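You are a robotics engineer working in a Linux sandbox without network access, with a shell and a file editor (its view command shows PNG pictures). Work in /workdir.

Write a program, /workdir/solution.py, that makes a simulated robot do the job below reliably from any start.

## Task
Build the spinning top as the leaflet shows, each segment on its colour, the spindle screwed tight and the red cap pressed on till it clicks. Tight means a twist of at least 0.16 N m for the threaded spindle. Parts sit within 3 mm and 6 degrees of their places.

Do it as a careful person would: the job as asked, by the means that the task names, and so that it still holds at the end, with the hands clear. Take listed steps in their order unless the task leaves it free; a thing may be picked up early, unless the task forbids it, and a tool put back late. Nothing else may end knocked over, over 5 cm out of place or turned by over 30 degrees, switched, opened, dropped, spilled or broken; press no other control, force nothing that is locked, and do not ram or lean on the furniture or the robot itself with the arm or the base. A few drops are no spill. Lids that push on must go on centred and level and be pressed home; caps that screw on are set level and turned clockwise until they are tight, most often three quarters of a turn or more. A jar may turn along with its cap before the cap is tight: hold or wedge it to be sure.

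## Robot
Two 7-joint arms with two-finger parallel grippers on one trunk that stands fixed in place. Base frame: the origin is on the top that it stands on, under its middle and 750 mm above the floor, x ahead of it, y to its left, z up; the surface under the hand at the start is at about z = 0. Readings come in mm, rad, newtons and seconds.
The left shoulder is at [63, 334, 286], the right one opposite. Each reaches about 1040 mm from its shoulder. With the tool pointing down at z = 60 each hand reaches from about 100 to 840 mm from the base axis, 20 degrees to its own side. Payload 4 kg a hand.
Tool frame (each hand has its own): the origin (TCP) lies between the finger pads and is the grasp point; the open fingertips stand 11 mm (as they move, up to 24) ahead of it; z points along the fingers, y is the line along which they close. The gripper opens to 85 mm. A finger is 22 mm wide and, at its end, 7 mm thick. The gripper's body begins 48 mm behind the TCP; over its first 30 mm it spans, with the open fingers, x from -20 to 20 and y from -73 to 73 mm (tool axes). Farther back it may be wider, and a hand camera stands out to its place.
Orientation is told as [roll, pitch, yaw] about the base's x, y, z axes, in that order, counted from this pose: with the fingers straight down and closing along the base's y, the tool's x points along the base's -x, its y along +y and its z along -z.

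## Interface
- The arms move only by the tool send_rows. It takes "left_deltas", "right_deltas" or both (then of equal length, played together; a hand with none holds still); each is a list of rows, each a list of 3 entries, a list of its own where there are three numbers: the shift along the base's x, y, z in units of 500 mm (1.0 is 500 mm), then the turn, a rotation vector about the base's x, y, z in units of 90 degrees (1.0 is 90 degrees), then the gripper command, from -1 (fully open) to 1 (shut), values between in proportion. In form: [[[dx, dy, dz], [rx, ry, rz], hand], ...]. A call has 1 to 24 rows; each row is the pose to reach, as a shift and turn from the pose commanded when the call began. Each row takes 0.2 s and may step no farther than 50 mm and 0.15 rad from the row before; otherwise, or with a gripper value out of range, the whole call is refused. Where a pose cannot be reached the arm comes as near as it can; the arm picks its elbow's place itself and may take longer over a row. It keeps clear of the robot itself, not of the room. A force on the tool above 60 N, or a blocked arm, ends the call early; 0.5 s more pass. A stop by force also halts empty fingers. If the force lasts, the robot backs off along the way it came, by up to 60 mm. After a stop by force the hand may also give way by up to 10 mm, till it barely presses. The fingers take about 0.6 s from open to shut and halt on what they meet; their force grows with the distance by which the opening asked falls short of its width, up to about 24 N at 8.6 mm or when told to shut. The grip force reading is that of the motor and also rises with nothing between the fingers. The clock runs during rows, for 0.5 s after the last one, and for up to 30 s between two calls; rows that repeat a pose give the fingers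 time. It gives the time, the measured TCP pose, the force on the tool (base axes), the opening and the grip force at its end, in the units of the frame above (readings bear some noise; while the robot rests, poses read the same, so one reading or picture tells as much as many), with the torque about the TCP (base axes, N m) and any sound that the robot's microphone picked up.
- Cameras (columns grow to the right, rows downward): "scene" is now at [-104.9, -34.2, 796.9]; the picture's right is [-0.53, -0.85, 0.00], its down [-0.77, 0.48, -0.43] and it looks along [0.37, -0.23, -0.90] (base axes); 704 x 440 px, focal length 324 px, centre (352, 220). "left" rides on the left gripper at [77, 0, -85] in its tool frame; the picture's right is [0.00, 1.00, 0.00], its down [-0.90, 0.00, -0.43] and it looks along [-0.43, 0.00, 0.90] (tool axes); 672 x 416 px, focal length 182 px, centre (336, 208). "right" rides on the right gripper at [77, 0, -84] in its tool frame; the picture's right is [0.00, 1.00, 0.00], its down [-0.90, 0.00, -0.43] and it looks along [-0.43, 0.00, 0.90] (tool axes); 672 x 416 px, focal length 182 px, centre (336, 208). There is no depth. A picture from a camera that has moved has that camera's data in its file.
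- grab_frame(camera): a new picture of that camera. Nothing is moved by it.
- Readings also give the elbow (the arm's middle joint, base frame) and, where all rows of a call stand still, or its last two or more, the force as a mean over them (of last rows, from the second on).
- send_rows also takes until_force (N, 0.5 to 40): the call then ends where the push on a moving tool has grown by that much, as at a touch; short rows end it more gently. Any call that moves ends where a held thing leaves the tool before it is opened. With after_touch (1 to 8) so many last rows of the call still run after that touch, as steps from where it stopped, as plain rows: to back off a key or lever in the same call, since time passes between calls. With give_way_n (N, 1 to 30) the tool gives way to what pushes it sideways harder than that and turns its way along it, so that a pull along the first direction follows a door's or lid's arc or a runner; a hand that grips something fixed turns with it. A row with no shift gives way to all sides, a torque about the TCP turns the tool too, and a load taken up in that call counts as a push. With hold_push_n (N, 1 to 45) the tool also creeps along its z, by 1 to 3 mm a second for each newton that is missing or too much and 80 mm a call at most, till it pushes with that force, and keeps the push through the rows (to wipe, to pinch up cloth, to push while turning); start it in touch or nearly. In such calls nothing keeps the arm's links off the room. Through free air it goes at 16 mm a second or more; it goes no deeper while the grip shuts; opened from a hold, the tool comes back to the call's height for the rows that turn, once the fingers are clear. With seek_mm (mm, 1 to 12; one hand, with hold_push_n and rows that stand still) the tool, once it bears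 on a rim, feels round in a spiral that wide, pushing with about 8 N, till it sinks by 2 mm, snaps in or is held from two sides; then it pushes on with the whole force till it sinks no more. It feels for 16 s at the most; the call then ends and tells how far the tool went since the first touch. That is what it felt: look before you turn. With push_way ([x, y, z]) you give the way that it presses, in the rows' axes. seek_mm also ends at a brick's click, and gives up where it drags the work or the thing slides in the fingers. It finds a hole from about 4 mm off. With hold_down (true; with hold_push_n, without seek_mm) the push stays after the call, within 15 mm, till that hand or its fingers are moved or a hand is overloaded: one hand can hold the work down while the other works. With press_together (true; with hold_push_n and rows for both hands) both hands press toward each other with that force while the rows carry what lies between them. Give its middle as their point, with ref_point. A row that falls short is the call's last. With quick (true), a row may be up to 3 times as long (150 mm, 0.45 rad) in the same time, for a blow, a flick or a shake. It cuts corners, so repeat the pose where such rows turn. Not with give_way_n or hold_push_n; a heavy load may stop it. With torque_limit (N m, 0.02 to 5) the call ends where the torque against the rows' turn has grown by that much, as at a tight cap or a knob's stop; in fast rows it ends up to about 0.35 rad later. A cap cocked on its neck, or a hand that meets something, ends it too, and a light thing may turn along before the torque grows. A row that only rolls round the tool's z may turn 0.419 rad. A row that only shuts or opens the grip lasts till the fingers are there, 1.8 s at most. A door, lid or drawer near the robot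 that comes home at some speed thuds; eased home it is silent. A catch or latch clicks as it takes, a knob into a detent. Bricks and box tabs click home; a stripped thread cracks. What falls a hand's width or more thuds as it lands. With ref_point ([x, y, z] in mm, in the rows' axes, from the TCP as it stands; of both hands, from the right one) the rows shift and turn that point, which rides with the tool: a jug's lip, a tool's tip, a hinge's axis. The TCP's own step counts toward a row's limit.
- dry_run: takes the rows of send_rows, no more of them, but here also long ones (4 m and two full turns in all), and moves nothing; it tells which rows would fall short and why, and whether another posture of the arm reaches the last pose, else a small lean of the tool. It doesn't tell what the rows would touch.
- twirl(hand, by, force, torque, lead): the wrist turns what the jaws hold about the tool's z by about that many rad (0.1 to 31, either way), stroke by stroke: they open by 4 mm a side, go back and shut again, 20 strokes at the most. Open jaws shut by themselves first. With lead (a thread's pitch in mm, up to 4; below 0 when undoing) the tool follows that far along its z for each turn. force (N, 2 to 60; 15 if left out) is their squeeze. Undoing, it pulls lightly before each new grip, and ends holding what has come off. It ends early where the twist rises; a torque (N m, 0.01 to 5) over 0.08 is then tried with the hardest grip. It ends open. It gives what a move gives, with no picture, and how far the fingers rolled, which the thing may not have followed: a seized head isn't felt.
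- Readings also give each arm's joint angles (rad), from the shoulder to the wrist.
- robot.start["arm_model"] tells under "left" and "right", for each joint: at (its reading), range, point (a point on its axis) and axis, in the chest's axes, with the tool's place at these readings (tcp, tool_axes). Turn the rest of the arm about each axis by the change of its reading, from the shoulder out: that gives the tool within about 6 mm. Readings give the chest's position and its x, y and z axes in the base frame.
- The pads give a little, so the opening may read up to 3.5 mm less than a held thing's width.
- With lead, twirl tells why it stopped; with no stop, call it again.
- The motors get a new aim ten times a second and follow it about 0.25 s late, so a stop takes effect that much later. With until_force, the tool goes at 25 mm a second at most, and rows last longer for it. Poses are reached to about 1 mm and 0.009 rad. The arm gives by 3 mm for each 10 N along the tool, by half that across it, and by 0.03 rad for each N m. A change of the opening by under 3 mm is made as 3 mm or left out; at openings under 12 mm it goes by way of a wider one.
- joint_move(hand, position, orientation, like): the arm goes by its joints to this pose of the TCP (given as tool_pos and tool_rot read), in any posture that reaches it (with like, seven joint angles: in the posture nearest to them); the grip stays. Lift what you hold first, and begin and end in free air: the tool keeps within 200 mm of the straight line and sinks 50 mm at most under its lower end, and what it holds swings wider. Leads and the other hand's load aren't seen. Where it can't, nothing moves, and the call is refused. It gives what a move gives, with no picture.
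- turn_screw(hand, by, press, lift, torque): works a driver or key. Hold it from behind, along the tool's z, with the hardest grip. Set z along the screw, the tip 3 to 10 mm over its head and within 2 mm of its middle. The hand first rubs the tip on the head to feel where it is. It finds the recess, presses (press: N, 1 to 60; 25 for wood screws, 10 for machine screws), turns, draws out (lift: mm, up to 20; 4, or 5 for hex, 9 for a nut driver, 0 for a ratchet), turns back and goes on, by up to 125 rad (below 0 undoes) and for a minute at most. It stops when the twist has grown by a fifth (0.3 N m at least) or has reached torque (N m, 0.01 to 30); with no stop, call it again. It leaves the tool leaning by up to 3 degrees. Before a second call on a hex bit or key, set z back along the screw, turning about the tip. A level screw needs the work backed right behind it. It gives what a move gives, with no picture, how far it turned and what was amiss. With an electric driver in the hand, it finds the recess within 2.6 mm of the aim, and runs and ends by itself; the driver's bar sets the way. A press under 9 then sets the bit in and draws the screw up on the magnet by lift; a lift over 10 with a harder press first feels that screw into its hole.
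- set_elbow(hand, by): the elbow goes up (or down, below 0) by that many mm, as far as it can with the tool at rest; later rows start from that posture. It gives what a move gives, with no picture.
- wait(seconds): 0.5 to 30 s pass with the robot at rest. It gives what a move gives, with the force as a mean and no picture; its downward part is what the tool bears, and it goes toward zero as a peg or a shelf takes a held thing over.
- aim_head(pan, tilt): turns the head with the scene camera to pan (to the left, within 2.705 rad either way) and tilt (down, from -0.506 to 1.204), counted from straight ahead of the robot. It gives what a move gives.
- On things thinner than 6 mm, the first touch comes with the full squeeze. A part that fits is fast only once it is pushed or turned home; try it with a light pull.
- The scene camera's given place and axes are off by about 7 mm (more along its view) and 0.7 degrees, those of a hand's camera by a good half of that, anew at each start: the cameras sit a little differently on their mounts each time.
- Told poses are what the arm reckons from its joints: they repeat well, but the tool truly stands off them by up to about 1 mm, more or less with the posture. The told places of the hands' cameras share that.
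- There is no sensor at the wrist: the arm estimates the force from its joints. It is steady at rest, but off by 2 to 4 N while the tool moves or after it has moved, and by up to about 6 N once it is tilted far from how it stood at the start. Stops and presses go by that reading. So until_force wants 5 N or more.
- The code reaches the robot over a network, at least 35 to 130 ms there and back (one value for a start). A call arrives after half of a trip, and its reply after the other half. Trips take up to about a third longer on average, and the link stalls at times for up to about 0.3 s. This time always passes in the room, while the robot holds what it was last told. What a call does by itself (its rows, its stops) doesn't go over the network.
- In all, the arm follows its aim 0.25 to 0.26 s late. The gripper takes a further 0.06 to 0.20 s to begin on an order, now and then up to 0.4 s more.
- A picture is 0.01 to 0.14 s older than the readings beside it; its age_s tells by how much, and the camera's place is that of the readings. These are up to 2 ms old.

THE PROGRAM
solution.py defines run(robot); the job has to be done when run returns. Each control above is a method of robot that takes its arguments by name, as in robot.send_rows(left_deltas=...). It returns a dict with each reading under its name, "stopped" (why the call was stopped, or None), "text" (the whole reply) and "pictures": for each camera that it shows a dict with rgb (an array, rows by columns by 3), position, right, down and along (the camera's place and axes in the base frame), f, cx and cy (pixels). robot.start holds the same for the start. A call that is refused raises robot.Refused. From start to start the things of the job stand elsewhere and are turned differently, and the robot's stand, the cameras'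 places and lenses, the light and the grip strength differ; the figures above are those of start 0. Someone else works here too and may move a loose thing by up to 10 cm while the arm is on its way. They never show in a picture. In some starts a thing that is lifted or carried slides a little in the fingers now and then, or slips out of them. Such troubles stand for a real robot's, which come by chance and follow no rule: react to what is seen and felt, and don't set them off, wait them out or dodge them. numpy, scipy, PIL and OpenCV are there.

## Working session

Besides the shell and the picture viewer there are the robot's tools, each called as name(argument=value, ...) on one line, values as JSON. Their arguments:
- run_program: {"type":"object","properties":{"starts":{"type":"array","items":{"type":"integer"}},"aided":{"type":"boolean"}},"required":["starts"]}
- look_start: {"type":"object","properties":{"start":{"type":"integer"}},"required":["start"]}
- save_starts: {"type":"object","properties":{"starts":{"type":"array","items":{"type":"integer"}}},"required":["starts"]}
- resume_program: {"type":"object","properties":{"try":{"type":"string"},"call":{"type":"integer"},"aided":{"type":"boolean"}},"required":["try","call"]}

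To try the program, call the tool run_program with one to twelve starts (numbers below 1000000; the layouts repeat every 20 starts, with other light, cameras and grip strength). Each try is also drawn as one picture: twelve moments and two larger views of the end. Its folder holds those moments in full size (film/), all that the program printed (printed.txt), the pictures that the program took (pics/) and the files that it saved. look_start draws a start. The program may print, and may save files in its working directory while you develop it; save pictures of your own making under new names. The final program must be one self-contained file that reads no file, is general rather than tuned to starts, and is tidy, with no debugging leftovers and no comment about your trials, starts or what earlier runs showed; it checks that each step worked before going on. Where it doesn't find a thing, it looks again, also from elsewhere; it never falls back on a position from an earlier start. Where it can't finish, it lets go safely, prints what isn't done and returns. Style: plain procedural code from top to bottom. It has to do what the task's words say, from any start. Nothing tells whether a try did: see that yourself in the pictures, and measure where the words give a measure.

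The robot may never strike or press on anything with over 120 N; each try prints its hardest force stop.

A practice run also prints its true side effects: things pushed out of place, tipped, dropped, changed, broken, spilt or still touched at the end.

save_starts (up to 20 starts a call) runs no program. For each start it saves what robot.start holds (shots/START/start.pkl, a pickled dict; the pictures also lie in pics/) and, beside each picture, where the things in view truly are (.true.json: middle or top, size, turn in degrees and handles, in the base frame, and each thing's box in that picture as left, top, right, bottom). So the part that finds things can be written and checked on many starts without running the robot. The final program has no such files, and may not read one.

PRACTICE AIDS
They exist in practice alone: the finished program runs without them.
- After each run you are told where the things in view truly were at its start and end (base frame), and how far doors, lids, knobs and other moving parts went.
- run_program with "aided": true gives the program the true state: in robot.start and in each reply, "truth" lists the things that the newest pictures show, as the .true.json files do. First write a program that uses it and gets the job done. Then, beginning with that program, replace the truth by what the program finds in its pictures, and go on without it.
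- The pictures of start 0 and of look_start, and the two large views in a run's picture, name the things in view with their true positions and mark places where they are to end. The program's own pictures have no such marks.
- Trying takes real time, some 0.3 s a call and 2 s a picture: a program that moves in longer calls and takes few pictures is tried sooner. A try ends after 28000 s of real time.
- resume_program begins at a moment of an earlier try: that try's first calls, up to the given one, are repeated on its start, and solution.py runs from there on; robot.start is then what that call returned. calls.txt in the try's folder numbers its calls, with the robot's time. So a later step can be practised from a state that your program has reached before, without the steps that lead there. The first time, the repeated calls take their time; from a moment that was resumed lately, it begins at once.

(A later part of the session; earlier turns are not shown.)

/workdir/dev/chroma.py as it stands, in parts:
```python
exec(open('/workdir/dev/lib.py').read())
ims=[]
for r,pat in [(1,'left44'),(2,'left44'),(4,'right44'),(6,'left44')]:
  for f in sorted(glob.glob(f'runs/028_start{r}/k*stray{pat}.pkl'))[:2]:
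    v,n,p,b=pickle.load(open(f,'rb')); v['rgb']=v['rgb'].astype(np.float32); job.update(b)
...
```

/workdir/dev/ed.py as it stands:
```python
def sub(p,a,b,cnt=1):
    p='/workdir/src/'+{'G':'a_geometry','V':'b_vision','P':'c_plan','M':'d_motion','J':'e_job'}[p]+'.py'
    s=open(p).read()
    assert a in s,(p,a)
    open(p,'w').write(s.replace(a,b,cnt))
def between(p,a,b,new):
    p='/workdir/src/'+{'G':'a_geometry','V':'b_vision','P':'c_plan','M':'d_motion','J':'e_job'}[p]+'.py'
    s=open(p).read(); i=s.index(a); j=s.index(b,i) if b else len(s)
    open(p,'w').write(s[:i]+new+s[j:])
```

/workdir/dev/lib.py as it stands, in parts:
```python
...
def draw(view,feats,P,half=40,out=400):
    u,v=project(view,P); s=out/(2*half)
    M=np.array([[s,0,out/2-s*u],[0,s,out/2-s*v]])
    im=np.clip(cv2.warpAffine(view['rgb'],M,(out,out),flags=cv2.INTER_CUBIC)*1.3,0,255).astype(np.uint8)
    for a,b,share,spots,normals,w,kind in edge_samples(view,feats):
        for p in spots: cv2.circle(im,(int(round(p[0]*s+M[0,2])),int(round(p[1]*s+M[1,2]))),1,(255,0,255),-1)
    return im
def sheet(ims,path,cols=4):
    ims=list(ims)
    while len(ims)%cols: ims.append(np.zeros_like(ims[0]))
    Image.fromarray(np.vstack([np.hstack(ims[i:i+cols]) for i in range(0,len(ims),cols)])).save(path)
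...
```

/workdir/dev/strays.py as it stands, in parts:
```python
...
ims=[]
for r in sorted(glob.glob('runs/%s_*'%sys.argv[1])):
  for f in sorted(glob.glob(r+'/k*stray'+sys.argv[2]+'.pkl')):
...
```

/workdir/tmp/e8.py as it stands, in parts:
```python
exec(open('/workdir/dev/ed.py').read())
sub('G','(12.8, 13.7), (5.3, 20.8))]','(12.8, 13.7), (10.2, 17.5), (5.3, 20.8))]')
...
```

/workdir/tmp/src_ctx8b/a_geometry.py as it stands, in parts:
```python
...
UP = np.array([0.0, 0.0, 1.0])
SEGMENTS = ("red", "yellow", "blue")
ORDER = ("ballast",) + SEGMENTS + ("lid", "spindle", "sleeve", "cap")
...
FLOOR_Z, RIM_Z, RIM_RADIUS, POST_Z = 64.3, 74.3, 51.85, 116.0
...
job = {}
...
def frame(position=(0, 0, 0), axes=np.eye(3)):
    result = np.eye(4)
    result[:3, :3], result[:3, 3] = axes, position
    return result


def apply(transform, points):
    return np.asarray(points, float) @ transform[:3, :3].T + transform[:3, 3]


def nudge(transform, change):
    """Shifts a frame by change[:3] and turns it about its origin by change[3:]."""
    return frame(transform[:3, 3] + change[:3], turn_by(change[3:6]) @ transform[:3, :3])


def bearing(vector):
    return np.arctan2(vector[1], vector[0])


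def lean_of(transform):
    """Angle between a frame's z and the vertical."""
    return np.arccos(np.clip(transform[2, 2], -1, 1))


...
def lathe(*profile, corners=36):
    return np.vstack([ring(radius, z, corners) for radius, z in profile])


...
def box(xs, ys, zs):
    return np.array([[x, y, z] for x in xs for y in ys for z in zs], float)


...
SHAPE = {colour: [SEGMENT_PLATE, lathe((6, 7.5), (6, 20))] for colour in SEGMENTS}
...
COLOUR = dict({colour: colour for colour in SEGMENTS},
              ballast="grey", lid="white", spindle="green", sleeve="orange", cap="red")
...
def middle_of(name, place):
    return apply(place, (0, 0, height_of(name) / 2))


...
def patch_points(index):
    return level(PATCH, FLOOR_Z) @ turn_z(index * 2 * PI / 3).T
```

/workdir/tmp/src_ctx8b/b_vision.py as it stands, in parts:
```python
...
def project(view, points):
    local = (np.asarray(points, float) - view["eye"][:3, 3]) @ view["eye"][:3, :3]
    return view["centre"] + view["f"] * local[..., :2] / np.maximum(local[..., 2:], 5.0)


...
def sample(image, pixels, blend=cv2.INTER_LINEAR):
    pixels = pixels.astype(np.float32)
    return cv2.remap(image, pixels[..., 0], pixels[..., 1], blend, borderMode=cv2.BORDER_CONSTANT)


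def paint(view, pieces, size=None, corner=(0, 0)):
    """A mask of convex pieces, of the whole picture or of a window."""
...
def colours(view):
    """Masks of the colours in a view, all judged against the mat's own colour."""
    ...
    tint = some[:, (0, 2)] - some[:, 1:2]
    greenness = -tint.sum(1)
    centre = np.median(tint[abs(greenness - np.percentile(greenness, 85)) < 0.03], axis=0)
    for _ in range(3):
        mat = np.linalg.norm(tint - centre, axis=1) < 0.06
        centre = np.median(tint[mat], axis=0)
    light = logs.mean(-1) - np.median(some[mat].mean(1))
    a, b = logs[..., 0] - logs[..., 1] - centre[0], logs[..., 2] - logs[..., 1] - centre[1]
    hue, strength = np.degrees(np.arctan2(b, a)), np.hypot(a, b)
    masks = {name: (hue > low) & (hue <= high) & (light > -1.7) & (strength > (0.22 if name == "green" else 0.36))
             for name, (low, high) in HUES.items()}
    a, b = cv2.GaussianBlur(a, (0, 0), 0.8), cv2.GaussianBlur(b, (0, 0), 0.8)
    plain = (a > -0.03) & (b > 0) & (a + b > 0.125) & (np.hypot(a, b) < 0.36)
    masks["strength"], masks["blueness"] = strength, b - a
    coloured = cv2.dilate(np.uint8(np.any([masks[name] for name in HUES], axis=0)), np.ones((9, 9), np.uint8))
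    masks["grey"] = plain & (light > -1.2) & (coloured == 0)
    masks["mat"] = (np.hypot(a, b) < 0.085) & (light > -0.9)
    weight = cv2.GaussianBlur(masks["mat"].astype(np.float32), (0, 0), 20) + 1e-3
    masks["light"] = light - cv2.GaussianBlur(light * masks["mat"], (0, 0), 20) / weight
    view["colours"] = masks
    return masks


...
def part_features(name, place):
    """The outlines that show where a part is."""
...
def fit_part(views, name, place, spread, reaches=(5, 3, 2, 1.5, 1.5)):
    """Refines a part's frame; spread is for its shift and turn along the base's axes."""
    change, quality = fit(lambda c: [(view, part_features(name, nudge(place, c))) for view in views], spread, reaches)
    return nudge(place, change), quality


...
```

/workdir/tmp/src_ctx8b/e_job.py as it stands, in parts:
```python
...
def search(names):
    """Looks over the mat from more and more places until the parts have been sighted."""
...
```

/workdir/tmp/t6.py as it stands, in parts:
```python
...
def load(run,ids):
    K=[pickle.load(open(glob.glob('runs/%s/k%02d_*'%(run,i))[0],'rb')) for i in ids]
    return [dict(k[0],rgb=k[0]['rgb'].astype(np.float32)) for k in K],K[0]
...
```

View /workdir/tmp/a.png

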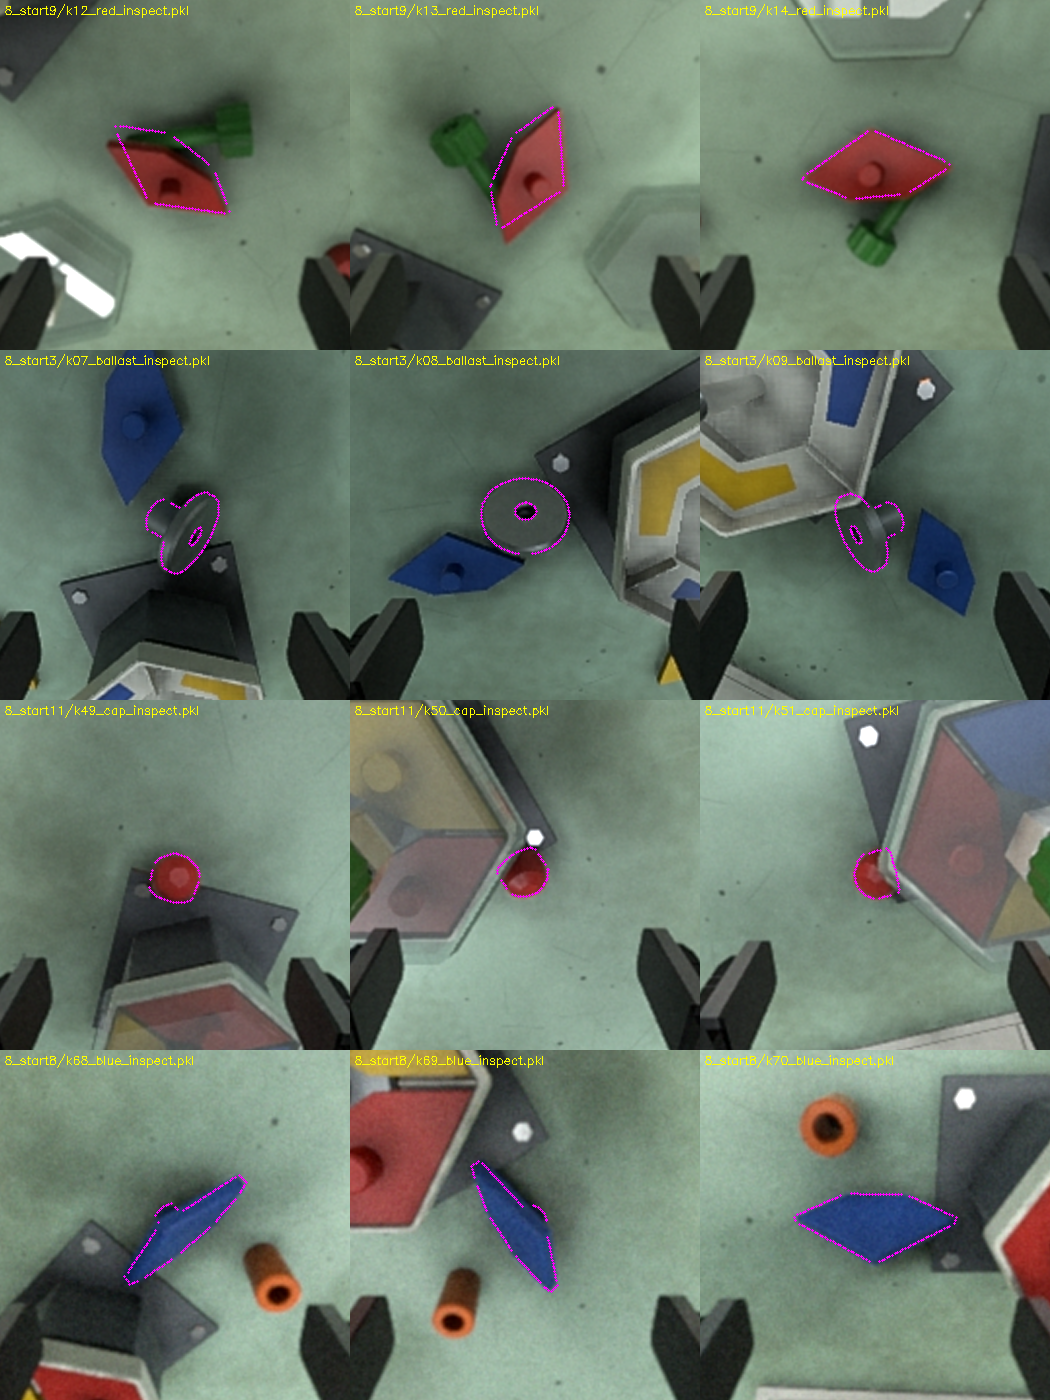

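```bash
cd /workdir && cat > dev/astray.py <<'EOF'
exec(open('/workdir/dev/lib.py').read())
if 'find_astray' not in globals(): exec(open('/workdir/dev/astray_proto.py').read())
ims=[]
for r in sorted(glob.glob('runs/%s_*'%sys.argv[1])):
  for tag in sys.argv[2].split(','):
    fs=sorted(glob.glob(r+'/k*stray'+tag+'.pkl'))
    if not fs: continue
    views=[]
    for f in fs:
        v,n,p,b=pickle.load(open(f,'rb')); v['rgb']=v['rgb'].astype(np.float32); views.append(v)
    job.update(b); job['loose']=list(ORDER[ORDER.index(n):]); t0=time.time()
    place=find_astray(views,n)
    pts=np.vstack(SHAPE[n]); 
    if place is None: print(r[5:],tag,n,None,job.get('astray log')); continue
    c=apply(place,(pts.min(0)+pts.max(0))/2)
    t=min([t for t in b['truth'] if ('segment' if n in SEGMENTS else n) in t['name']],key=lambda t:np.linalg.norm(t['centre']-c))
    print(r[5:],tag,n,'err',(c-t['centre']).round(1),'tilt %.0f/%d'%(np.degrees(lean_of(place)),t['tilt']),'yaw %.0f/%d'%(np.degrees(bearing(place[:3,0])),t['yaw']),job.get('astray log'),'%.1fs'%(time.time()-t0))
    if tag==sys.argv[2].split(',')[0]: ims+=[draw(v,part_features(n,place),c,60,230) for v in views]
sheet(ims,'tmp/a.png',6)
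EOF
cat > dev/astray_proto.py <<'EOF'
def signs_of(view, name):
    """1 where a view shows a part's colour on the top, -1 where it shows another, 0 where it cannot tell."""
    masks, body = colours(view), job["body"][view["camera"]]
    blind = [lathe((5, FLOOR_Z), (5, POST_Z))] if "lid" in job["loose"] else [lathe((13, 90), (13, job["top"]))]
    blind = [] if name == "lid" else blind
    if name in SEGMENTS:
        patch = patch_points(SEGMENTS.index(name))
        blind += [patch[:4], patch[[3, 4, 5, 0]]]
    shown = {"ballast": masks["plain"] & (abs(masks["blueness"] - 0.02) < 0.055),
             "lid": masks["plain"] & (masks["blueness"] < -0.02)}.get(name)
    if shown is None:
        shown = masks[COLOUR[name]] & (masks["strength"] > 0.6 * (name in ("sleeve", "cap")))
    return np.float32(2 * shown - 1) * (1 - paint(view, view["fingers"] + [apply(body, piece) for piece in blind]))


def find_astray(views, name):
    """The frame of a part that lies askew on the top, or None: random frames climb to cover its colour best."""
    body, dice = job["body"][views[0]["camera"]], np.random.default_rng(0)
    pieces = [piece[::2] if len(piece) > 15 else piece for piece in SHAPE[name][name == "lid":]]
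    middle = frame(-np.vstack(pieces).mean(0))
    pieces = [apply(middle, piece) for piece in pieces]
    signs = [signs_of(view, name) for view in views]
    xs = np.arange(-60.0, 61, 4)
    spots = apply(body, box(xs, xs, np.arange(68.0, 130, 4)))
    votes = sum(sample(cv2.GaussianBlur(sign, (0, 0), 6), project(view, spots.reshape(len(xs), -1, 3))).ravel()
                for view, sign in zip(views, signs))
    corners = [np.round(project(view, apply(body, UP * 90))).astype(int) - 130 for view in views]
    windows = [cv2.warpAffine(sign, np.float32([[1, 0, -c[0]], [0, 1, -c[1]]]), (260, 260)) for sign, c in zip(signs, corners)]

    def cover(place):
        if name == "lid" and lean_of(place) > 1.2:
            return -np.inf
        placed = [apply(place, piece) for piece in pieces]
        return sum(window[paint(view, placed, window.shape, corner).view(bool)].sum()
                   for view, window, corner in zip(views, windows, corners))

    places = [frame(spots[i], Rotation.random(random_state=dice).as_matrix()) for i in dice.choice(np.argsort(votes)[-60:], 600)]
    ranked = sorted(((cover(place), place) for place in places), key=lambda r: -r[0])
    for count, step in ((40, 1.0), (20, 0.6), (10, 0.3), (6, 0.15)):
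        ranked = ranked[:count]
        for i in list(range(count)) * 60:
            place = nudge(ranked[i][1], step * dice.normal(size=6) * (3, 3, 4, 0.25, 0.25, 0.25))
            ranked[i] = max(ranked[i], (cover(place), place), key=lambda r: r[0])
        ranked.sort(key=lambda r: -r[0])
    fits = [fit_part(views, name, place @ middle, (1.5, 1.5, 1.5, 0.08, 0.08, 0.08), (3, 2, 1.5, 1.5)) for _, place in ranked]
    area = sum(paint(view, [apply(ranked[0][1], piece) for piece in pieces]).sum() for view in views)
    place, quality = max(fits, key=lambda f: f[1])
    job["astray log"] = [(round(float(s / area), 2), round(float(q), 2), round(np.degrees(lean_of(p)))) for (s, _), (p, q) in zip(ranked, fits)]
    return place
EOF
python3 - <<'EOF'
exec(open('/workdir/dev/ed.py').read())
sub('V','''    plain = (a > -0.03) & (b > 0) & (a + b > 0.125) & (np.hypot(a, b) < 0.36)
''','''    masks["plain"] = (a > -0.03) & (b > 0) & (a + b > 0.125) & (np.hypot(a, b) < 0.36) & (light > -1.2)
''')
sub('V','''plain & (light > -1.2) & (coloured == 0)''','''masks["plain"] & (coloured == 0)''')
EOF
python3 dev/astray.py 028 left44,right44,left90
```

```text
028_start0 left44 blue err [-1.3  0.2  0.2] tilt 10/0 yaw 150/150 [(0.82, 0.67, 12), (0.82, 0.7, 10), (0.82, 0.65, 170), (0.82, 0.63, 170), (0.81, 0.68, 9), (0.81, 0.61, 166)] 1.3s
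028_start0 right44 blue err [  0.   -0.2 -10.1] tilt 174/0 yaw 150/150 [(0.79, 0.69, 8), (0.79, 0.7, 7), (0.79, 0.71, 8), (0.79, 0.71, 174), (0.79, 0.71, 7), (0.79, 0.71, 5)] 1.3s
028_start0 left90 blue err [-1.4  0.4  0.7] tilt 12/0 yaw 150/150 [(0.79, 0.74, 12), (0.79, 0.74, 11), (0.79, 0.74, 12), (0.78, 0.69, 171), (0.77, 0.7, 10), (0.77, 0.69, 170)] 1.3s
028_start1 left44 ballast err [-9.6  5.  13.4] tilt 39/142 yaw -66/-98 [(0.64, 0.29, 39), (0.64, 0.27, 42), (0.64, 0.27, 40), (0.64, 0.28, 41), (0.63, 0.27, 42), (0.63, 0.24, 40)] 1.4s
028_start1 right44 ballast err [-1.9 -2.1  1.1] tilt 142/142 yaw -17/-98 [(0.62, 0.32, 40), (0.62, 0.33, 40), (0.62, 0.33, 38), (0.62, 0.47, 142), (0.62, 0.45, 142), (0.62, 0.38, 37)] 1.4s
028_start1 left90 ballast err [-1.5 -1.1  2.2] tilt 142/142 yaw -76/-98 [(0.71, 0.44, 142), (0.71, 0.43, 141), (0.71, 0.44, 141), (0.71, 0.42, 141), (0.71, 0.45, 142), (0.71, 0.45, 142)] 1.4s
028_start10 left44 cap err [-1.5  0.5  4.2] tilt 91/180 yaw 60/-129 [(0.31, 0.6, 89), (0.31, 0.66, 91), (0.31, 0.63, 88), (0.31, 0.54, 78), (0.31, 0.66, 86), (0.3, 0.52, 85)] 1.1s
028_start10 right44 cap err [1.5 0.7 2.5] tilt 99/180 yaw -85/-129 [(0.35, 0.58, 76), (0.34, 0.47, 72), (0.34, 0.62, 80), (0.34, 0.52, 75), (0.33, 0.65, 99), (0.33, 0.67, 99)] 1.0s
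028_start10 left90 cap err [-1.1  1.   3. ] tilt 85/180 yaw -141/-129 [(0.39, 0.67, 87), (0.39, 0.59, 87), (0.39, 0.71, 85), (0.38, 0.52, 84), (0.38, 0.47, 92), (0.38, 0.68, 90)] 1.0s
028_start2 left44 ballast err [ 0.1 -0.2  1. ] tilt 21/22 yaw 55/116 [(0.71, 0.62, 22), (0.71, 0.63, 21), (0.71, 0.62, 22), (0.71, 0.64, 21), (0.71, 0.63, 22), (0.71, 0.57, 161)] 1.4s
028_start2 right44 ballast err [0.2 0.1 0.3] tilt 22/22 yaw 113/116 [(0.75, 0.72, 22), (0.74, 0.73, 22), (0.74, 0.72, 22), (0.74, 0.72, 22), (0.74, 0.52, 168), (0.74, 0.55, 165)] 1.5s
028_start2 left90 ballast err [ 0.1 -0.1  2.1] tilt 22/22 yaw 62/116 [(0.77, 0.57, 21), (0.77, 0.66, 22), (0.77, 0.58, 22), (0.77, 0.62, 21), (0.77, 0.5, 163), (0.77, 0.6, 21)] 1.4s
028_start4 left44 ballast err [-0.2 -0.2 -0.4] tilt 148/147 yaw 116/-163 [(0.59, 0.63, 148), (0.59, 0.63, 148), (0.59, 0.63, 148), (0.59, 0.64, 148), (0.59, 0.63, 148), (0.59, 0.63, 148)] 1.4s
028_start4 right44 ballast err [-0.3 -0.5 -0.1] tilt 145/147 yaw 176/-163 [(0.45, 0.67, 145), (0.45, 0.64, 145), (0.45, 0.67, 145), (0.45, 0.65, 144), (0.45, 0.66, 144), (0.45, 0.65, 143)] 1.5s
028_start4 left90 ballast err [-0.  -0.4 -0.5] tilt 145/147 yaw 108/-163 [(0.67, 0.54, 144), (0.66, 0.56, 143), (0.66, 0.55, 144), (0.66, 0.55, 145), (0.66, 0.55, 146), (0.66, 0.57, 145)] 1.5s
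028_start6 left44 lid err [ 4.  -7.7 -6.2] tilt 16/48 yaw 41/-20 [(0.79, 0.31, 16), (0.78, 0.29, 19), (0.78, 0.24, 33), (0.78, 0.26, 34), (0.78, 0.3, 36), (0.78, 0.27, 42)] 0.9s
028_start6 right44 lid err [ 5.7 -1.8 -4.8] tilt 27/48 yaw -90/-20 [(0.75, 0.34, 28), (0.75, 0.36, 27), (0.75, 0.31, 29), (0.75, 0.32, 29), (0.75, 0.3, 34), (0.75, 0.26, 43)] 0.9s
028_start6 left90 lid err [ 3.7 -0.4 -3.7] tilt 32/48 yaw 94/-20 [(0.87, 0.24, 39), (0.87, 0.3, 42), (0.87, 0.33, 45), (0.87, 0.35, 32), (0.87, 0.22, 43), (0.86, 0.31, 41)] 0.9s
028_start7 left44 yellow err [ 0.2 -0.9  0.1] tilt 4/0 yaw 30/30 [(0.84, 0.77, 175), (0.84, 0.78, 179), (0.84, 0.76, 179), (0.84, 0.89, 2), (0.83, 0.89, 4), (0.83, 0.71, 172)] 1.3s
028_start7 right44 yellow err [0.1 0.3 0.5] tilt 2/0 yaw 30/30 [(0.86, 0.74, 179), (0.85, 0.76, 179), (0.85, 0.81, 5), (0.85, 0.85, 2), (0.85, 0.84, 1), (0.85, 0.84, 0)] 1.4s
028_start7 left90 yellow err [ 0.3 -0.6  0.3] tilt 3/0 yaw 29/30 [(0.81, 0.86, 176), (0.81, 0.84, 179), (0.81, 0.93, 3), (0.81, 0.83, 176), (0.8, 0.81, 174), (0.8, 0.72, 164)] 1.3s
```

View /workdir/tmp/a.png

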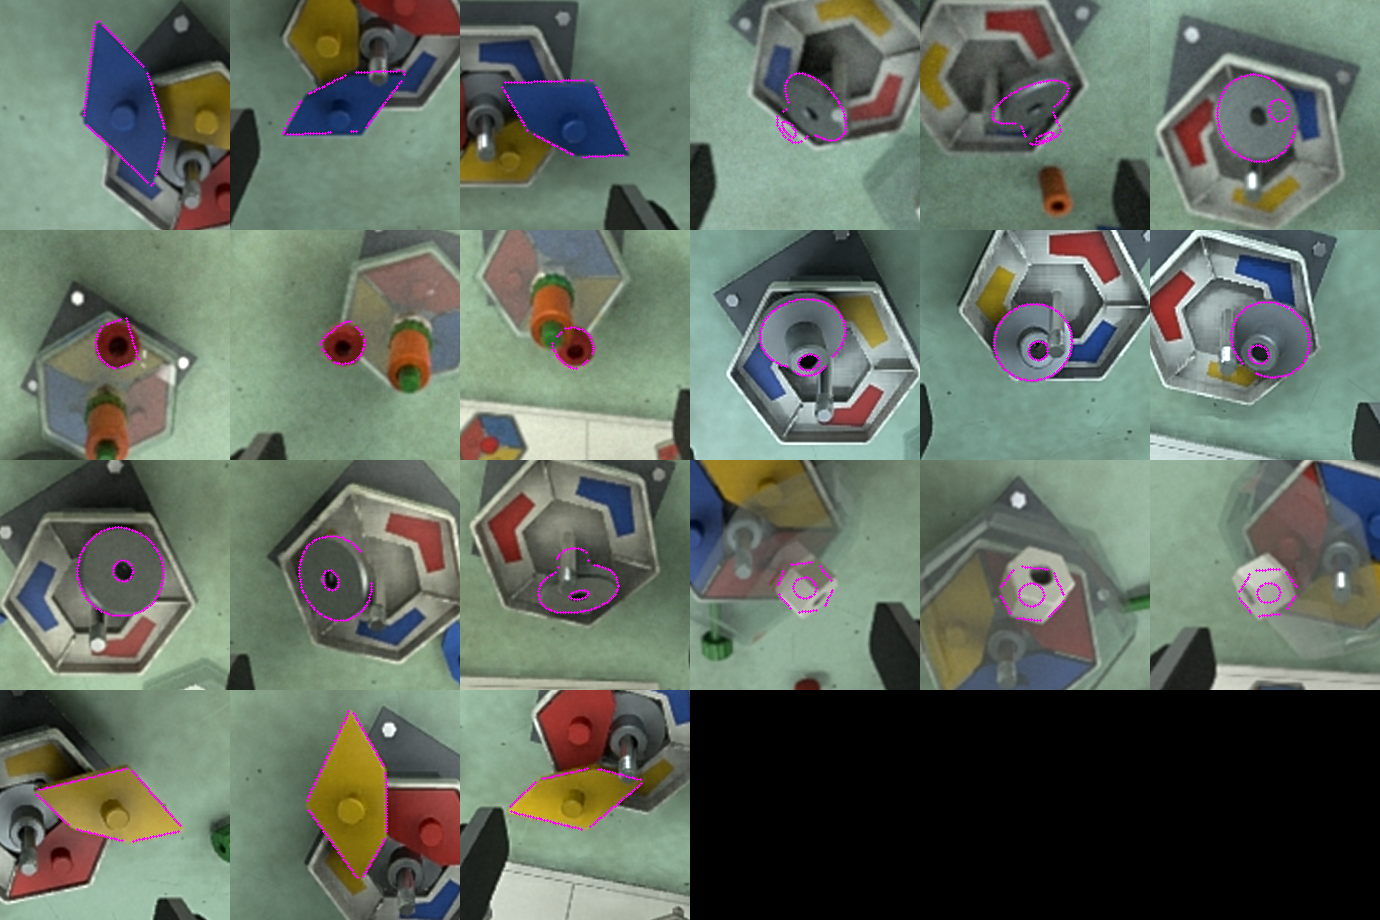

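```bash
cd /workdir && cat > dev/astray_proto.py <<'EOF'
import os
BOSS=float(os.environ.get('BOSS',20)); HW=float(os.environ.get('HW',3))
def signs_of(view, name, on_top):
    """Two maps: of a part's colour and of dark holes. 1 is where a view shows it, -1 where not, 0 where it cannot tell."""
    masks, body = colours(view), job["body"][view["camera"]]
    blind = [lathe((13, 90), (13, job["top"]))] if "lid" not in job["loose"] else [lathe((5, FLOOR_Z), (5, POST_Z))] * (name != "lid")
    if not on_top:
        blind.append(lathe((50, 55), (57, 70), (57, 88)))
    elif name in SEGMENTS:
        patch = patch_points(SEGMENTS.index(name))
        blind += [patch[:4], patch[[3, 4, 5, 0]]]
    if name in ("ballast", "lid"):
        shown = masks["plain"] & (abs(masks["blueness"] - (0.02 if name == "ballast" else -0.075)) < 0.055)
    else:
        shown = masks[COLOUR[name]] & (masks["strength"] > 0.6 * (name in ("sleeve", "cap")))
    dark = cv2.morphologyEx(masks["light"], cv2.MORPH_BLACKHAT, np.ones((19, 19), np.uint8)) > 0.45
    clear = 1 - paint(view, view["fingers"] + [apply(body, piece) for piece in blind])
    return np.float32([np.where(shown, 1, dark - 1), 2 * dark - 1]) * clear


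def find_askew(views, name, middle, reach):
    """The frame of a part that lies anyhow near a point, and its quality: random frames climb to cover its colour."""
    pieces = [piece[::2] if len(piece) > 15 else piece for piece in SHAPE[name][name == "lid":]]
    if name == "lid": pieces = [lathe((14.2, BOSS), (14.2, 36), corners=6)]
    origin, dice = frame(-np.vstack(pieces).mean(0)), np.random.default_rng()
    corners = [np.round(project(view, middle)).astype(int) - 130 for view in views]
    signs = [[cv2.warpAffine(sign, np.float32([[1, 0, -u], [0, 1, -v]]), (260, 260))
              for sign in signs_of(view, name, middle[2] > FLOOR_Z)] for view, (u, v) in zip(views, corners)]

    def cover(place):
        place = place @ origin
        layers = [apply(place, piece) for piece in pieces], [p for p, _, kind in part_features(name, place) if kind == "face"]
        total = sum(weight * sign[paint(view, layer, sign.shape, corner).view(bool)].sum()
                    for view, pair, corner in zip(views, signs, corners) for weight, sign, layer in zip((1, HW), pair, layers) if layer)
        return total * (1 if lean_of(place) < 1.2 else 0 if name == "lid" else 0.95 if name in SEGMENTS else 1)

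    steps = np.arange(-reach, reach + 1, 4.0)
    spots = middle + box(steps, steps, np.arange(-28, 29, 4.0))
    votes = sum(sample(cv2.GaussianBlur(pair[0], (0, 0), 6), project(view, spots)[None] - corner)[0]
                for view, pair, corner in zip(views, signs, corners))
    places = [frame(spots[i], Rotation.random().as_matrix()) for i in dice.choice(np.argsort(votes)[-60:], 900)]
    ranked = [(cover(place), place) for place in places]
    for count, step in ((40, 1.0), (20, 0.6), (10, 0.3), (6, 0.15)):
        ranked = sorted(ranked, key=lambda r: -r[0])[:count]
        for i in list(range(count)) * 60:
            place = nudge(ranked[i][1], step * dice.normal(size=6) * (3, 3, 4, 0.25, 0.25, 0.25))
            ranked[i] = max(ranked[i], (cover(place), place), key=lambda r: r[0])
    fits = [fit_part(views, name, place @ origin, (1.5, 1.5, 1.5, 0.08, 0.08, 0.08), (3, 2, 1.5, 1.5)) for _, place in ranked]
    area = sum(paint(view, [apply(ranked[0][1] @ origin, piece) for piece in pieces]).sum() for view in views)
    job["astray log"] = sorted([(round(float(s / area), 2), round(float(q), 2), round(np.degrees(lean_of(p)))) for (s, _), (p, q) in zip(ranked, fits)],reverse=True)
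    return max([(quality + score / area, place) for (score, _), (place, quality) in zip(ranked, fits)], key=lambda f: f[0])
EOF
cat > dev/astray.py <<'EOF'
exec(open('/workdir/dev/lib.py').read())
import re
if 'find_askew' not in globals(): exec(open('/workdir/dev/astray_proto.py').read())
ims=[]
# astray.py run-glob regex [max groups per run]
for r in sorted(glob.glob('runs/%s'%sys.argv[1])):
  fs=[f for f in sorted(glob.glob(r+'/k*.pkl'),key=lambda f:int(f.split('/k')[1].split('_')[0])) if re.search(sys.argv[2],f)]
  groups=[]
  for f in fs:
    k=int(f.split('/k')[1].split('_')[0]); tag=f.split('_',2)[2]
    if groups and groups[-1][1]==tag and groups[-1][2]==k-1 and len(groups[-1][0])<3: groups[-1][0].append(f); groups[-1][2]=k
    else: groups.append([[f],tag,k])
  for g,tag,k in [g for g in groups if len(g[0])>1][-int(sys.argv[3]) if len(sys.argv)>3 else 0:]:
    views=[]
    for f in g:
        v,n,p,b=pickle.load(open(f,'rb')); v['rgb']=v['rgb'].astype(np.float32); views.append(v)
    job.update(b); job['loose']=list(ORDER[ORDER.index(n):]); t0=time.time()
    if 'inspect' in tag: score,place=find_askew(views,n,np.r_[middle_of(n,p)[:2],28],36)
    else: score,place=find_askew(views,n,b['body'][v['camera']][:3,3]+UP*98,60)
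    pts=np.vstack(SHAPE[n]); c=apply(place,(pts.min(0)+pts.max(0))/2)
    t=min([t for t in b['truth'] if ('segment' if n in SEGMENTS else n) in t['name']],key=lambda t:np.linalg.norm(t['centre']-c),default={'centre':0*c,'tilt':-1})
    print(r[5:],tag[:-4],'%.2f'%score,'err',(c-t['centre']).round(1),'tilt %.0f/%d'%(np.degrees(lean_of(place)),t['tilt']),job.get('astray log')[:4],'%.1fs'%(time.time()-t0),flush=True)
    ims+=[draw(v,part_features(n,place),c,60,230) for v in views]
sheet(ims[:48],'tmp/a.png',6)
EOF
(python3 dev/astray.py '028_*' 'stray.*44' > tmp/o1.txt 2>&1 &) ; for b in 20 16 12; do BOSS=$b python3 dev/astray.py '028_start6' 'stray' | cut -c1-150; done; python3 dev/astray.py '028_*' inspect 1; cat tmp/o1.txt
```

```text
028_start6 lid_strayleft44 1.28 err [-0.6  1.1  2.1] tilt 52/48 [(0.72, 0.55, 52), (0.71, 0.57, 52), (0.71, 0.55, 51), (0.71, 0.53, 51)] 1.7s
028_start6 lid_strayleft90 1.23 err [-1.5  1.3  2. ] tilt 56/48 [(0.71, 0.52, 54), (0.7, 0.53, 56), (0.7, 0.51, 55), (0.7, 0.48, 53)] 1.7s
028_start6 lid_strayright44 1.24 err [-1.6  1.   3.7] tilt 54/48 [(0.65, 0.58, 53), (0.64, 0.6, 54), (0.64, 0.59, 54), (0.64, 0.53, 52)] 1.7s
028_start6 lid_strayright90 1.25 err [-2.   0.   0.8] tilt 51/48 [(0.67, 0.44, 55), (0.66, 0.51, 54), (0.66, 0.45, 55), (0.66, 0.41, 58)] 1.7s
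028_start6 lid_strayleft44 1.00 err [-1.5  1.7  3.7] tilt 58/48 [(0.57, 0.42, 59), (0.57, 0.39, 57), (0.57, 0.38, 59), (0.56, 0.44, 58)] 1.7s
028_start6 lid_strayleft90 1.06 err [-0.3  2.1  5.1] tilt 58/48 [(0.59, 0.33, 63), (0.59, 0.28, 64), (0.58, 0.48, 56), (0.58, 0.36, 60)] 1.6s
028_start6 lid_strayright44 1.07 err [-0.6  1.4  3.8] tilt 54/48 [(0.49, 0.57, 54), (0.49, 0.53, 54), (0.49, 0.51, 52), (0.49, 0.49, 54)] 1.6s
028_start6 lid_strayright90 1.06 err [-1.3  2.3  8. ] tilt 61/48 [(0.57, 0.41, 63), (0.56, 0.47, 60), (0.56, 0.45, 58), (0.56, 0.38, 58)] 1.7s
028_start6 lid_strayleft44 0.90 err [1.1 1.4 3.7] tilt 54/48 [(0.42, 0.48, 54), (0.42, 0.44, 57), (0.41, 0.45, 58), (0.41, 0.45, 55)] 1.9s
028_start6 lid_strayleft90 0.93 err [-2.2  0.9  8.9] tilt 61/48 [(0.44, 0.5, 61), (0.44, 0.27, 69), (0.43, 0.36, 69), (0.43, 0.35, 60)] 1.8s
028_start6 lid_strayright44 0.91 err [-0.2  1.7  3.8] tilt 54/48 [(0.37, 0.54, 54), (0.37, 0.53, 53), (0.37, 0.5, 54), (0.37, 0.46, 55)] 1.8s
028_start6 lid_strayright90 0.92 err [-1.4  1.5  2.8] tilt 56/48 [(0.44, 0.48, 56), (0.44, 0.46, 60), (0.44, 0.45, 56), (0.44, 0.43, 62)] 1.6s
028_start1 ballast_inspect 1.81 err [-0.5 -0.3  0.7] tilt 0/0 [(0.92, 0.89, 1), (0.92, 0.89, 0), (0.92, 0.88, 1), (0.92, 0.88, 1)] 1.9s
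028_start10 ballast_inspect 1.83 err [ 0.4  0.7 -3.9] tilt 1/0 [(0.92, 0.91, 1), (0.91, 0.92, 1), (0.91, 0.91, 1), (0.91, 0.91, 1)] 1.4s
028_start11 cap_inspect 1.08 err [0.3 0.5 0.2] tilt 21/26 [(0.44, 0.64, 21), (0.44, 0.61, 96), (0.44, 0.6, 21), (0.44, 0.59, 97)] 1.1s
028_start2 ballast_inspect 1.84 err [-0.4 -0.6 -0.4] tilt 1/0 [(0.93, 0.91, 1), (0.92, 0.92, 1), (0.92, 0.9, 1), (0.92, 0.9, 1)] 1.9s
028_start3 ballast_inspect 0.61 err [  5.2 -17.6  -2. ] tilt 69/123 [(0.32, 0.29, 69), (0.32, 0.28, 67), (0.32, 0.25, 69), (0.32, 0.24, 70)] 1.5s
028_start5 cap_inspect 1.51 err [-0.4 -1.1 -3.5] tilt 118/0 [(0.94, 0.57, 118), (0.94, 0.56, 121), (0.94, 0.55, 120), (0.94, 0.53, 119)] 1.2s
028_start7 red_inspect 1.88 err [-0.5  0.4  0.3] tilt 2/0 [(0.91, 0.97, 2), (0.91, 0.97, 1), (0.9, 0.97, 7), (0.9, 0.97, 5)] 1.2s
028_start8 blue_inspect 1.56 err [-0.1  0.7 -0.6] tilt 130/129 [(0.83, 0.66, 49), (0.82, 0.73, 130), (0.82, 0.66, 49), (0.82, 0.66, 48)] 1.3s
028_start9 red_inspect 1.82 err [-0.7  0.   1. ] tilt 21/19 [(0.93, 0.89, 21), (0.92, 0.89, 20), (0.92, 0.89, 19), (0.92, 0.88, 21)] 1.3s
028_start0 blue_strayleft44 1.52 err [-1.   0.2  0.4] tilt 8/0 [(0.84, 0.67, 12), (0.83, 0.7, 8), (0.83, 0.69, 8), (0.83, 0.66, 12)] 1.4s
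028_start0 blue_strayright44 1.49 err [-0.4  0.2  0.3] tilt 2/0 [(0.78, 0.7, 7), (0.78, 0.68, 6), (0.78, 0.68, 5), (0.78, 0.66, 6)] 1.4s
028_start1 ballast_strayleft44 0.96 err [-10.8   5.   12.9] tilt 44/142 [(0.69, 0.28, 44), (0.69, 0.26, 44), (0.69, 0.24, 45), (0.69, 0.24, 44)] 1.8s
028_start1 ballast_strayright44 1.21 err [-1.9 -1.9  1.3] tilt 143/142 [(0.73, 0.48, 144), (0.73, 0.48, 143), (0.73, 0.47, 145), (0.72, 0.4, 133)] 2.1s
028_start10 cap_strayleft44 1.48 err [-0.6 -0.7  0.1] tilt 176/180 [(0.75, 0.72, 174), (0.75, 0.7, 176), (0.75, 0.7, 175), (0.74, 0.74, 176)] 1.8s
028_start10 cap_strayright44 1.57 err [ 0.4 -0.5 -2. ] tilt 172/180 [(0.77, 0.8, 172), (0.77, 0.72, 168), (0.77, 0.7, 169), (0.77, 0.7, 166)] 1.7s
028_start2 ballast_strayleft44 1.50 err [ 0.  -0.1  0.7] tilt 22/22 [(0.87, 0.63, 22), (0.86, 0.63, 22), (0.86, 0.63, 22), (0.86, 0.62, 22)] 2.0s
028_start2 ballast_strayright44 1.64 err [0.2 0.1 0.2] tilt 22/22 [(0.91, 0.73, 22), (0.91, 0.72, 22), (0.91, 0.72, 22), (0.91, 0.72, 22)] 2.1s
028_start4 ballast_strayleft44 1.29 err [-0.2 -0.2 -0.4] tilt 148/147 [(0.66, 0.64, 148), (0.66, 0.63, 144), (0.66, 0.62, 146), (0.66, 0.61, 146)] 2.3s
028_start4 ballast_strayright44 1.26 err [-0.4 -0.5  0.3] tilt 143/147 [(0.61, 0.65, 143), (0.61, 0.64, 143), (0.61, 0.64, 142), (0.61, 0.62, 143)] 2.1s
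028_start6 lid_strayleft44 1.39 err [-0.5  0.2  0.9] tilt 49/48 [(0.69, 0.61, 51), (0.69, 0.49, 54), (0.69, 0.46, 54), (0.68, 0.71, 49)] 1.8s
028_start6 lid_strayright44 1.28 err [-2.   0.7  3.5] tilt 54/48 [(0.65, 0.63, 54), (0.65, 0.62, 53), (0.65, 0.6, 53), (0.65, 0.49, 52)] 1.6s
028_start7 yellow_strayleft44 1.73 err [ 0.2 -0.9  0.1] tilt 4/0 [(0.84, 0.89, 1), (0.84, 0.88, 5), (0.84, 0.88, 4), (0.84, 0.88, 3)] 1.3s
028_start7 yellow_strayright44 1.71 err [0.1 0.3 0.3] tilt 2/0 [(0.86, 0.86, 2), (0.85, 0.78, 6), (0.85, 0.78, 5), (0.84, 0.84, 3)] 1.3s
```

```bash
cd /workdir && python3 - <<'EOF'
s=open('dev/astray_proto.py').read()
a=s.index("    places = [frame(spots"); 
s=s[:a]+'''    places = [frame(spots[i], Rotation.random().as_matrix()) for i in dice.choice(np.argsort(votes)[-60:], 1000)]
    found = []
    for upward in (1,) if name == "lid" else (1, -1):
        ranked = [(cover(place), place) for place in places if upward * place[2, 2] > 0]
        for count, step in ((24, 1.0), (12, 0.6), (6, 0.3), (4, 0.15)):
            ranked = sorted(ranked, key=lambda r: -r[0])[:count]
            for i in list(range(count)) * 60:
                place = nudge(ranked[i][1], step * dice.normal(size=6) * (3, 3, 4, 0.25, 0.25, 0.25))
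                ranked[i] = max(ranked[i], (cover(place), place), key=lambda r: r[0])
        found += ranked
    ranked = found
    fits = [fit_part(views, name, place @ origin, (1.5, 1.5, 1.5, 0.08, 0.08, 0.08), (3, 2, 1.5, 1.5)) for _, place in ranked]
    area = sum(paint(view, [apply(ranked[0][1] @ origin, piece) for piece in pieces]).sum() for view in views)
    job["astray log"] = sorted([(round(float(s / area), 2), round(float(q), 2), round(np.degrees(lean_of(p)))) for (s, _), (p, q) in zip(ranked, fits)],reverse=True)[::2]
    return max([(quality + score / area, place) for (score, _), (place, quality) in zip(ranked, fits)], key=lambda f: f[0])
'''
open('dev/astray_proto.py','w').write(s)
EOF
(python3 dev/astray.py '028_*' 'stray.*44' > tmp/o1.txt 2>&1 &) ; python3 dev/astray.py '0[23][678 3]_*' after 2 | cut -c1-170; cat tmp/o1.txt
```

```text
026_start13 lid_after 0.36 err [ 11.4 363.4  97.8] tilt 74/0 [(-0.0, 0.36, 74), (-0.0, 0.29, 83)] 1.1s
026_start13 cap_after 0.52 err [ 23.6 148.4 115.9] tilt 81/0 [(0.0, 0.52, 81), (0.0, 0.39, 83), (0.0, 0.34, 79), (0.0, 0.3, 66)] 1.4s
026_start31 yellow_after 0.04 err [ 27.6  51.9 -35.1] tilt 90/0 [(-0.19, 0.23, 90), (-0.25, 0.17, 94), (-0.25, 0.06, 97), (-0.31, 0.07, 84)] 1.6s
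026_start31 lid_after 0.35 err [241.5  99.5 108.3] tilt 87/0 [(-0.0, 0.35, 87), (-0.0, 0.25, 85)] 1.0s
027_start32 ballast_after 1.36 err [0.2 0.3 2.1] tilt 1/0 [(0.72, 0.39, 166), (0.71, 0.65, 1), (0.71, 0.63, 1), (0.71, 0.36, 170)] 2.2s
027_start32 ballast_after 1.35 err [-6.6 -0.8 18.3] tilt 23/0 [(0.83, 0.4, 30), (0.82, 0.54, 23), (0.66, 0.42, 161), (0.65, 0.45, 129)] 1.5s
027_start33 sleeve_after 0.31 err [-50.3 111.3 106.9] tilt 4/90 [(0.0, 0.31, 176), (0.0, 0.3, 7), (0.0, 0.29, 175), (0.0, 0.27, 4)] 1.1s
027_start33 cap_after 0.47 err [ 51.3 211.1  95.5] tilt 98/180 [(0.0, 0.47, 108), (0.0, 0.45, 98), (0.0, 0.38, 78), (0.0, 0.31, 4)] 1.2s
027_start36 lid_after 0.40 err [-37.  419.4  99.4] tilt 91/0 [(-0.0, 0.4, 91), (-0.0, 0.28, 72)] 0.9s
027_start37 ballast_after 1.34 err [-2.   0.3  7.8] tilt 7/0 [(0.76, 0.59, 7), (0.73, 0.58, 47), (0.73, 0.53, 44), (0.7, 0.45, 149)] 1.4s
027_start37 lid_after 1.16 err [0.6 1.1 1. ] tilt 43/41 [(0.56, 0.6, 43), (0.55, 0.45, 48)] 0.9s
027_start43 yellow_after 1.18 err [0.8 2.1 2.4] tilt 146/0 [(0.72, 0.47, 146), (0.65, 0.25, 40), (0.61, 0.33, 136), (0.56, 0.19, 47)] 1.4s
027_start43 cap_after 0.66 err [ 81.4 251.1 105. ] tilt 2/0 [(0.0, 0.66, 2), (0.0, 0.56, 88), (0.0, 0.54, 89), (0.0, 0.38, 82)] 1.5s
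028_start1 ballast_after 0.43 err [ 11.2 -86.6  37.2] tilt 111/0 [(0.11, 0.32, 111), (0.1, 0.24, 14), (0.1, 0.21, 15), (0.08, 0.3, 170)] 2.4s
028_start10 ballast_after 0.01 err [  47.3 -169.8   85.6] tilt 58/0 [(-0.23, 0.25, 58), (-0.24, 0.23, 56), (-0.24, 0.17, 129), (-0.24, 0.14, 117)] 2.0s
028_start11 spindle_after 0.93 err [-0.2  0.  -0.8] tilt 0/0 [(-0.0, 0.94, 0), (-0.0, 0.85, 0), (-0.0, 0.23, 175), (-0.0, 0.18, 180)] 1.7s
028_start11 cap_after 0.52 err [-27.2  66.6  90.5] tilt 79/26 [(0.0, 0.52, 79), (0.0, 0.43, 175), (0.0, 0.41, 94), (0.0, 0.39, 101)] 1.5s
028_start2 ballast_after 0.37 err [ -24.2 -124.7   28.6] tilt 164/0 [(0.11, 0.26, 164), (0.11, 0.23, 10), (0.11, 0.2, 163), (0.11, 0.17, 10)] 2.6s
028_start3 ballast_after 0.44 err [-60.4 -58.   35.9] tilt 25/123 [(0.18, 0.26, 25), (0.18, 0.21, 29), (0.18, 0.19, 19), (0.12, 0.26, 161)] 2.6s
028_start5 cap_after 0.56 err [-43.9 139.8 113.5] tilt 87/146 [(0.0, 0.56, 87), (0.0, 0.47, 75), (0.0, 0.46, 93), (0.0, 0.37, 176)] 1.5s
028_start5 cap_after 0.58 err [-102.8  144.1  117.1] tilt 88/0 [(0.0, 0.58, 88), (0.0, 0.46, 79), (0.0, 0.45, 88), (0.0, 0.37, 98)] 1.5s
028_start7 red_after 0.04 err [ -38.5 -132.8   44.3] tilt 84/0 [(-0.22, 0.24, 95), (-0.23, 0.26, 89), (-0.23, 0.23, 100), (-0.24, 0.2, 88)] 1.6s
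028_start8 blue_after 0.04 err [-34.7  42.  -33.3] tilt 87/0 [(-0.23, 0.27, 87), (-0.24, 0.28, 84), (-0.27, 0.28, 92), (-0.28, 0.16, 91)] 1.6s
028_start8 blue_after 1.39 err [-0.2  0.2  0.6] tilt 128/129 [(0.68, 0.71, 128), (0.64, 0.46, 122), (0.58, 0.43, 119), (0.53, 0.34, 111)] 1.6s
028_start9 red_after 0.04 err [ 24.6 117.4  30.7] tilt 92/19 [(-0.21, 0.23, 92), (-0.21, 0.22, 94), (-0.23, 0.27, 92), (-0.26, 0.24, 87)] 1.6s
028_start9 red_after 0.16 err [ 14.4 114.1  31.5] tilt 85/19 [(-0.19, 0.25, 97), (-0.19, 0.22, 97), (-0.2, 0.22, 91), (-0.21, 0.37, 85)] 1.6s
033_start200 cap_after 0.70 err [ 55.1 449.1 105. ] tilt 2/0 [(0.0, 0.7, 2), (0.0, 0.46, 95), (0.0, 0.4, 96), (0.0, 0.38, 86)] 1.4s
033_start203 sleeve_after 0.40 err [ 47.3 238.3  99.9] tilt 4/90 [(0.0, 0.4, 4), (0.0, 0.35, 180), (0.0, 0.34, 170), (0.0, 0.3, 7)] 1.2s
033_start212 sleeve_after 0.36 err [ 72.1 227.7  91. ] tilt 176/0 [(0.0, 0.36, 176), (0.0, 0.35, 175), (0.0, 0.31, 11), (0.0, 0.28, 176)] 1.1s
033_start215 cap_after 0.61 err [-127.1  396.7  102. ] tilt 3/0 [(0.0, 0.61, 3), (0.0, 0.41, 93), (0.0, 0.4, 93), (0.0, 0.38, 79)] 1.3s
028_start0 blue_strayleft44 1.49 err [-1.2  0.1  0. ] tilt 9/0 [(0.82, 0.68, 9), (0.82, 0.67, 12), (0.78, 0.68, 171), (0.77, 0.63, 171)] 1.7s
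028_start0 blue_strayright44 1.51 err [-0.8  0.3  0.4] tilt 5/0 [(0.79, 0.7, 8), (0.78, 0.69, 5), (0.75, 0.72, 174), (0.75, 0.69, 172)] 1.7s
028_start1 ballast_strayleft44 1.15 err [-1.4 -0.8  2.2] tilt 142/142 [(0.7, 0.46, 142), (0.7, 0.32, 125), (0.7, 0.28, 43), (0.7, 0.22, 45)] 2.1s
028_start1 ballast_strayright44 1.15 err [-1.8 -1.8  1.2] tilt 144/142 [(0.68, 0.47, 144), (0.67, 0.4, 132), (0.66, 0.36, 20), (0.66, 0.34, 20)] 2.1s
028_start10 cap_strayleft44 1.45 err [-0.9 -0.9 -0.1] tilt 173/180 [(0.73, 0.71, 175), (0.72, 0.72, 177), (0.72, 0.72, 173), (0.72, 0.71, 175)] 1.6s
028_start10 cap_strayright44 1.59 err [ 0.3 -0.4 -1.5] tilt 174/180 [(0.77, 0.81, 172), (0.77, 0.66, 162), (0.76, 0.71, 167), (0.76, 0.69, 166)] 1.6s
028_start2 ballast_strayleft44 1.48 err [ 0.  -0.1  0.6] tilt 22/22 [(0.86, 0.62, 22), (0.86, 0.6, 22), (0.77, 0.49, 171), (0.77, 0.46, 163)] 2.2s
028_start2 ballast_strayright44 1.63 err [0.1 0.2 0.2] tilt 22/22 [(0.91, 0.72, 22), (0.9, 0.71, 23), (0.78, 0.51, 169), (0.78, 0.47, 169)] 2.2s
028_start4 ballast_strayleft44 1.35 err [-0.2 -0.1 -0.4] tilt 148/147 [(0.72, 0.64, 148), (0.71, 0.61, 146), (0.62, 0.44, 51), (0.62, 0.12, 46)] 2.2s
028_start4 ballast_strayright44 1.24 err [-0.4 -0.4  0.1] tilt 143/147 [(0.59, 0.63, 143), (0.58, 0.64, 143), (0.47, 0.35, 49), (0.47, 0.21, 45)] 2.3s
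028_start6 lid_strayleft44 1.25 err [-0.7  1.   1.9] tilt 51/48 [(0.68, 0.58, 51), (0.68, 0.46, 53)] 1.1s
028_start6 lid_strayright44 1.26 err [-1.9  0.8  3.6] tilt 54/48 [(0.64, 0.62, 54), (0.62, 0.59, 53)] 1.1s
028_start7 yellow_strayleft44 1.72 err [ 0.2 -1.   0.1] tilt 4/0 [(0.84, 0.88, 4), (0.83, 0.89, 1), (0.8, 0.67, 171), (0.79, 0.75, 178)] 1.7s
028_start7 yellow_strayright44 1.70 err [0.2 0.4 0.5] tilt 1/0 [(0.85, 0.85, 3), (0.85, 0.77, 6), (0.81, 0.74, 179), (0.81, 0.73, 179)] 1.7s
```

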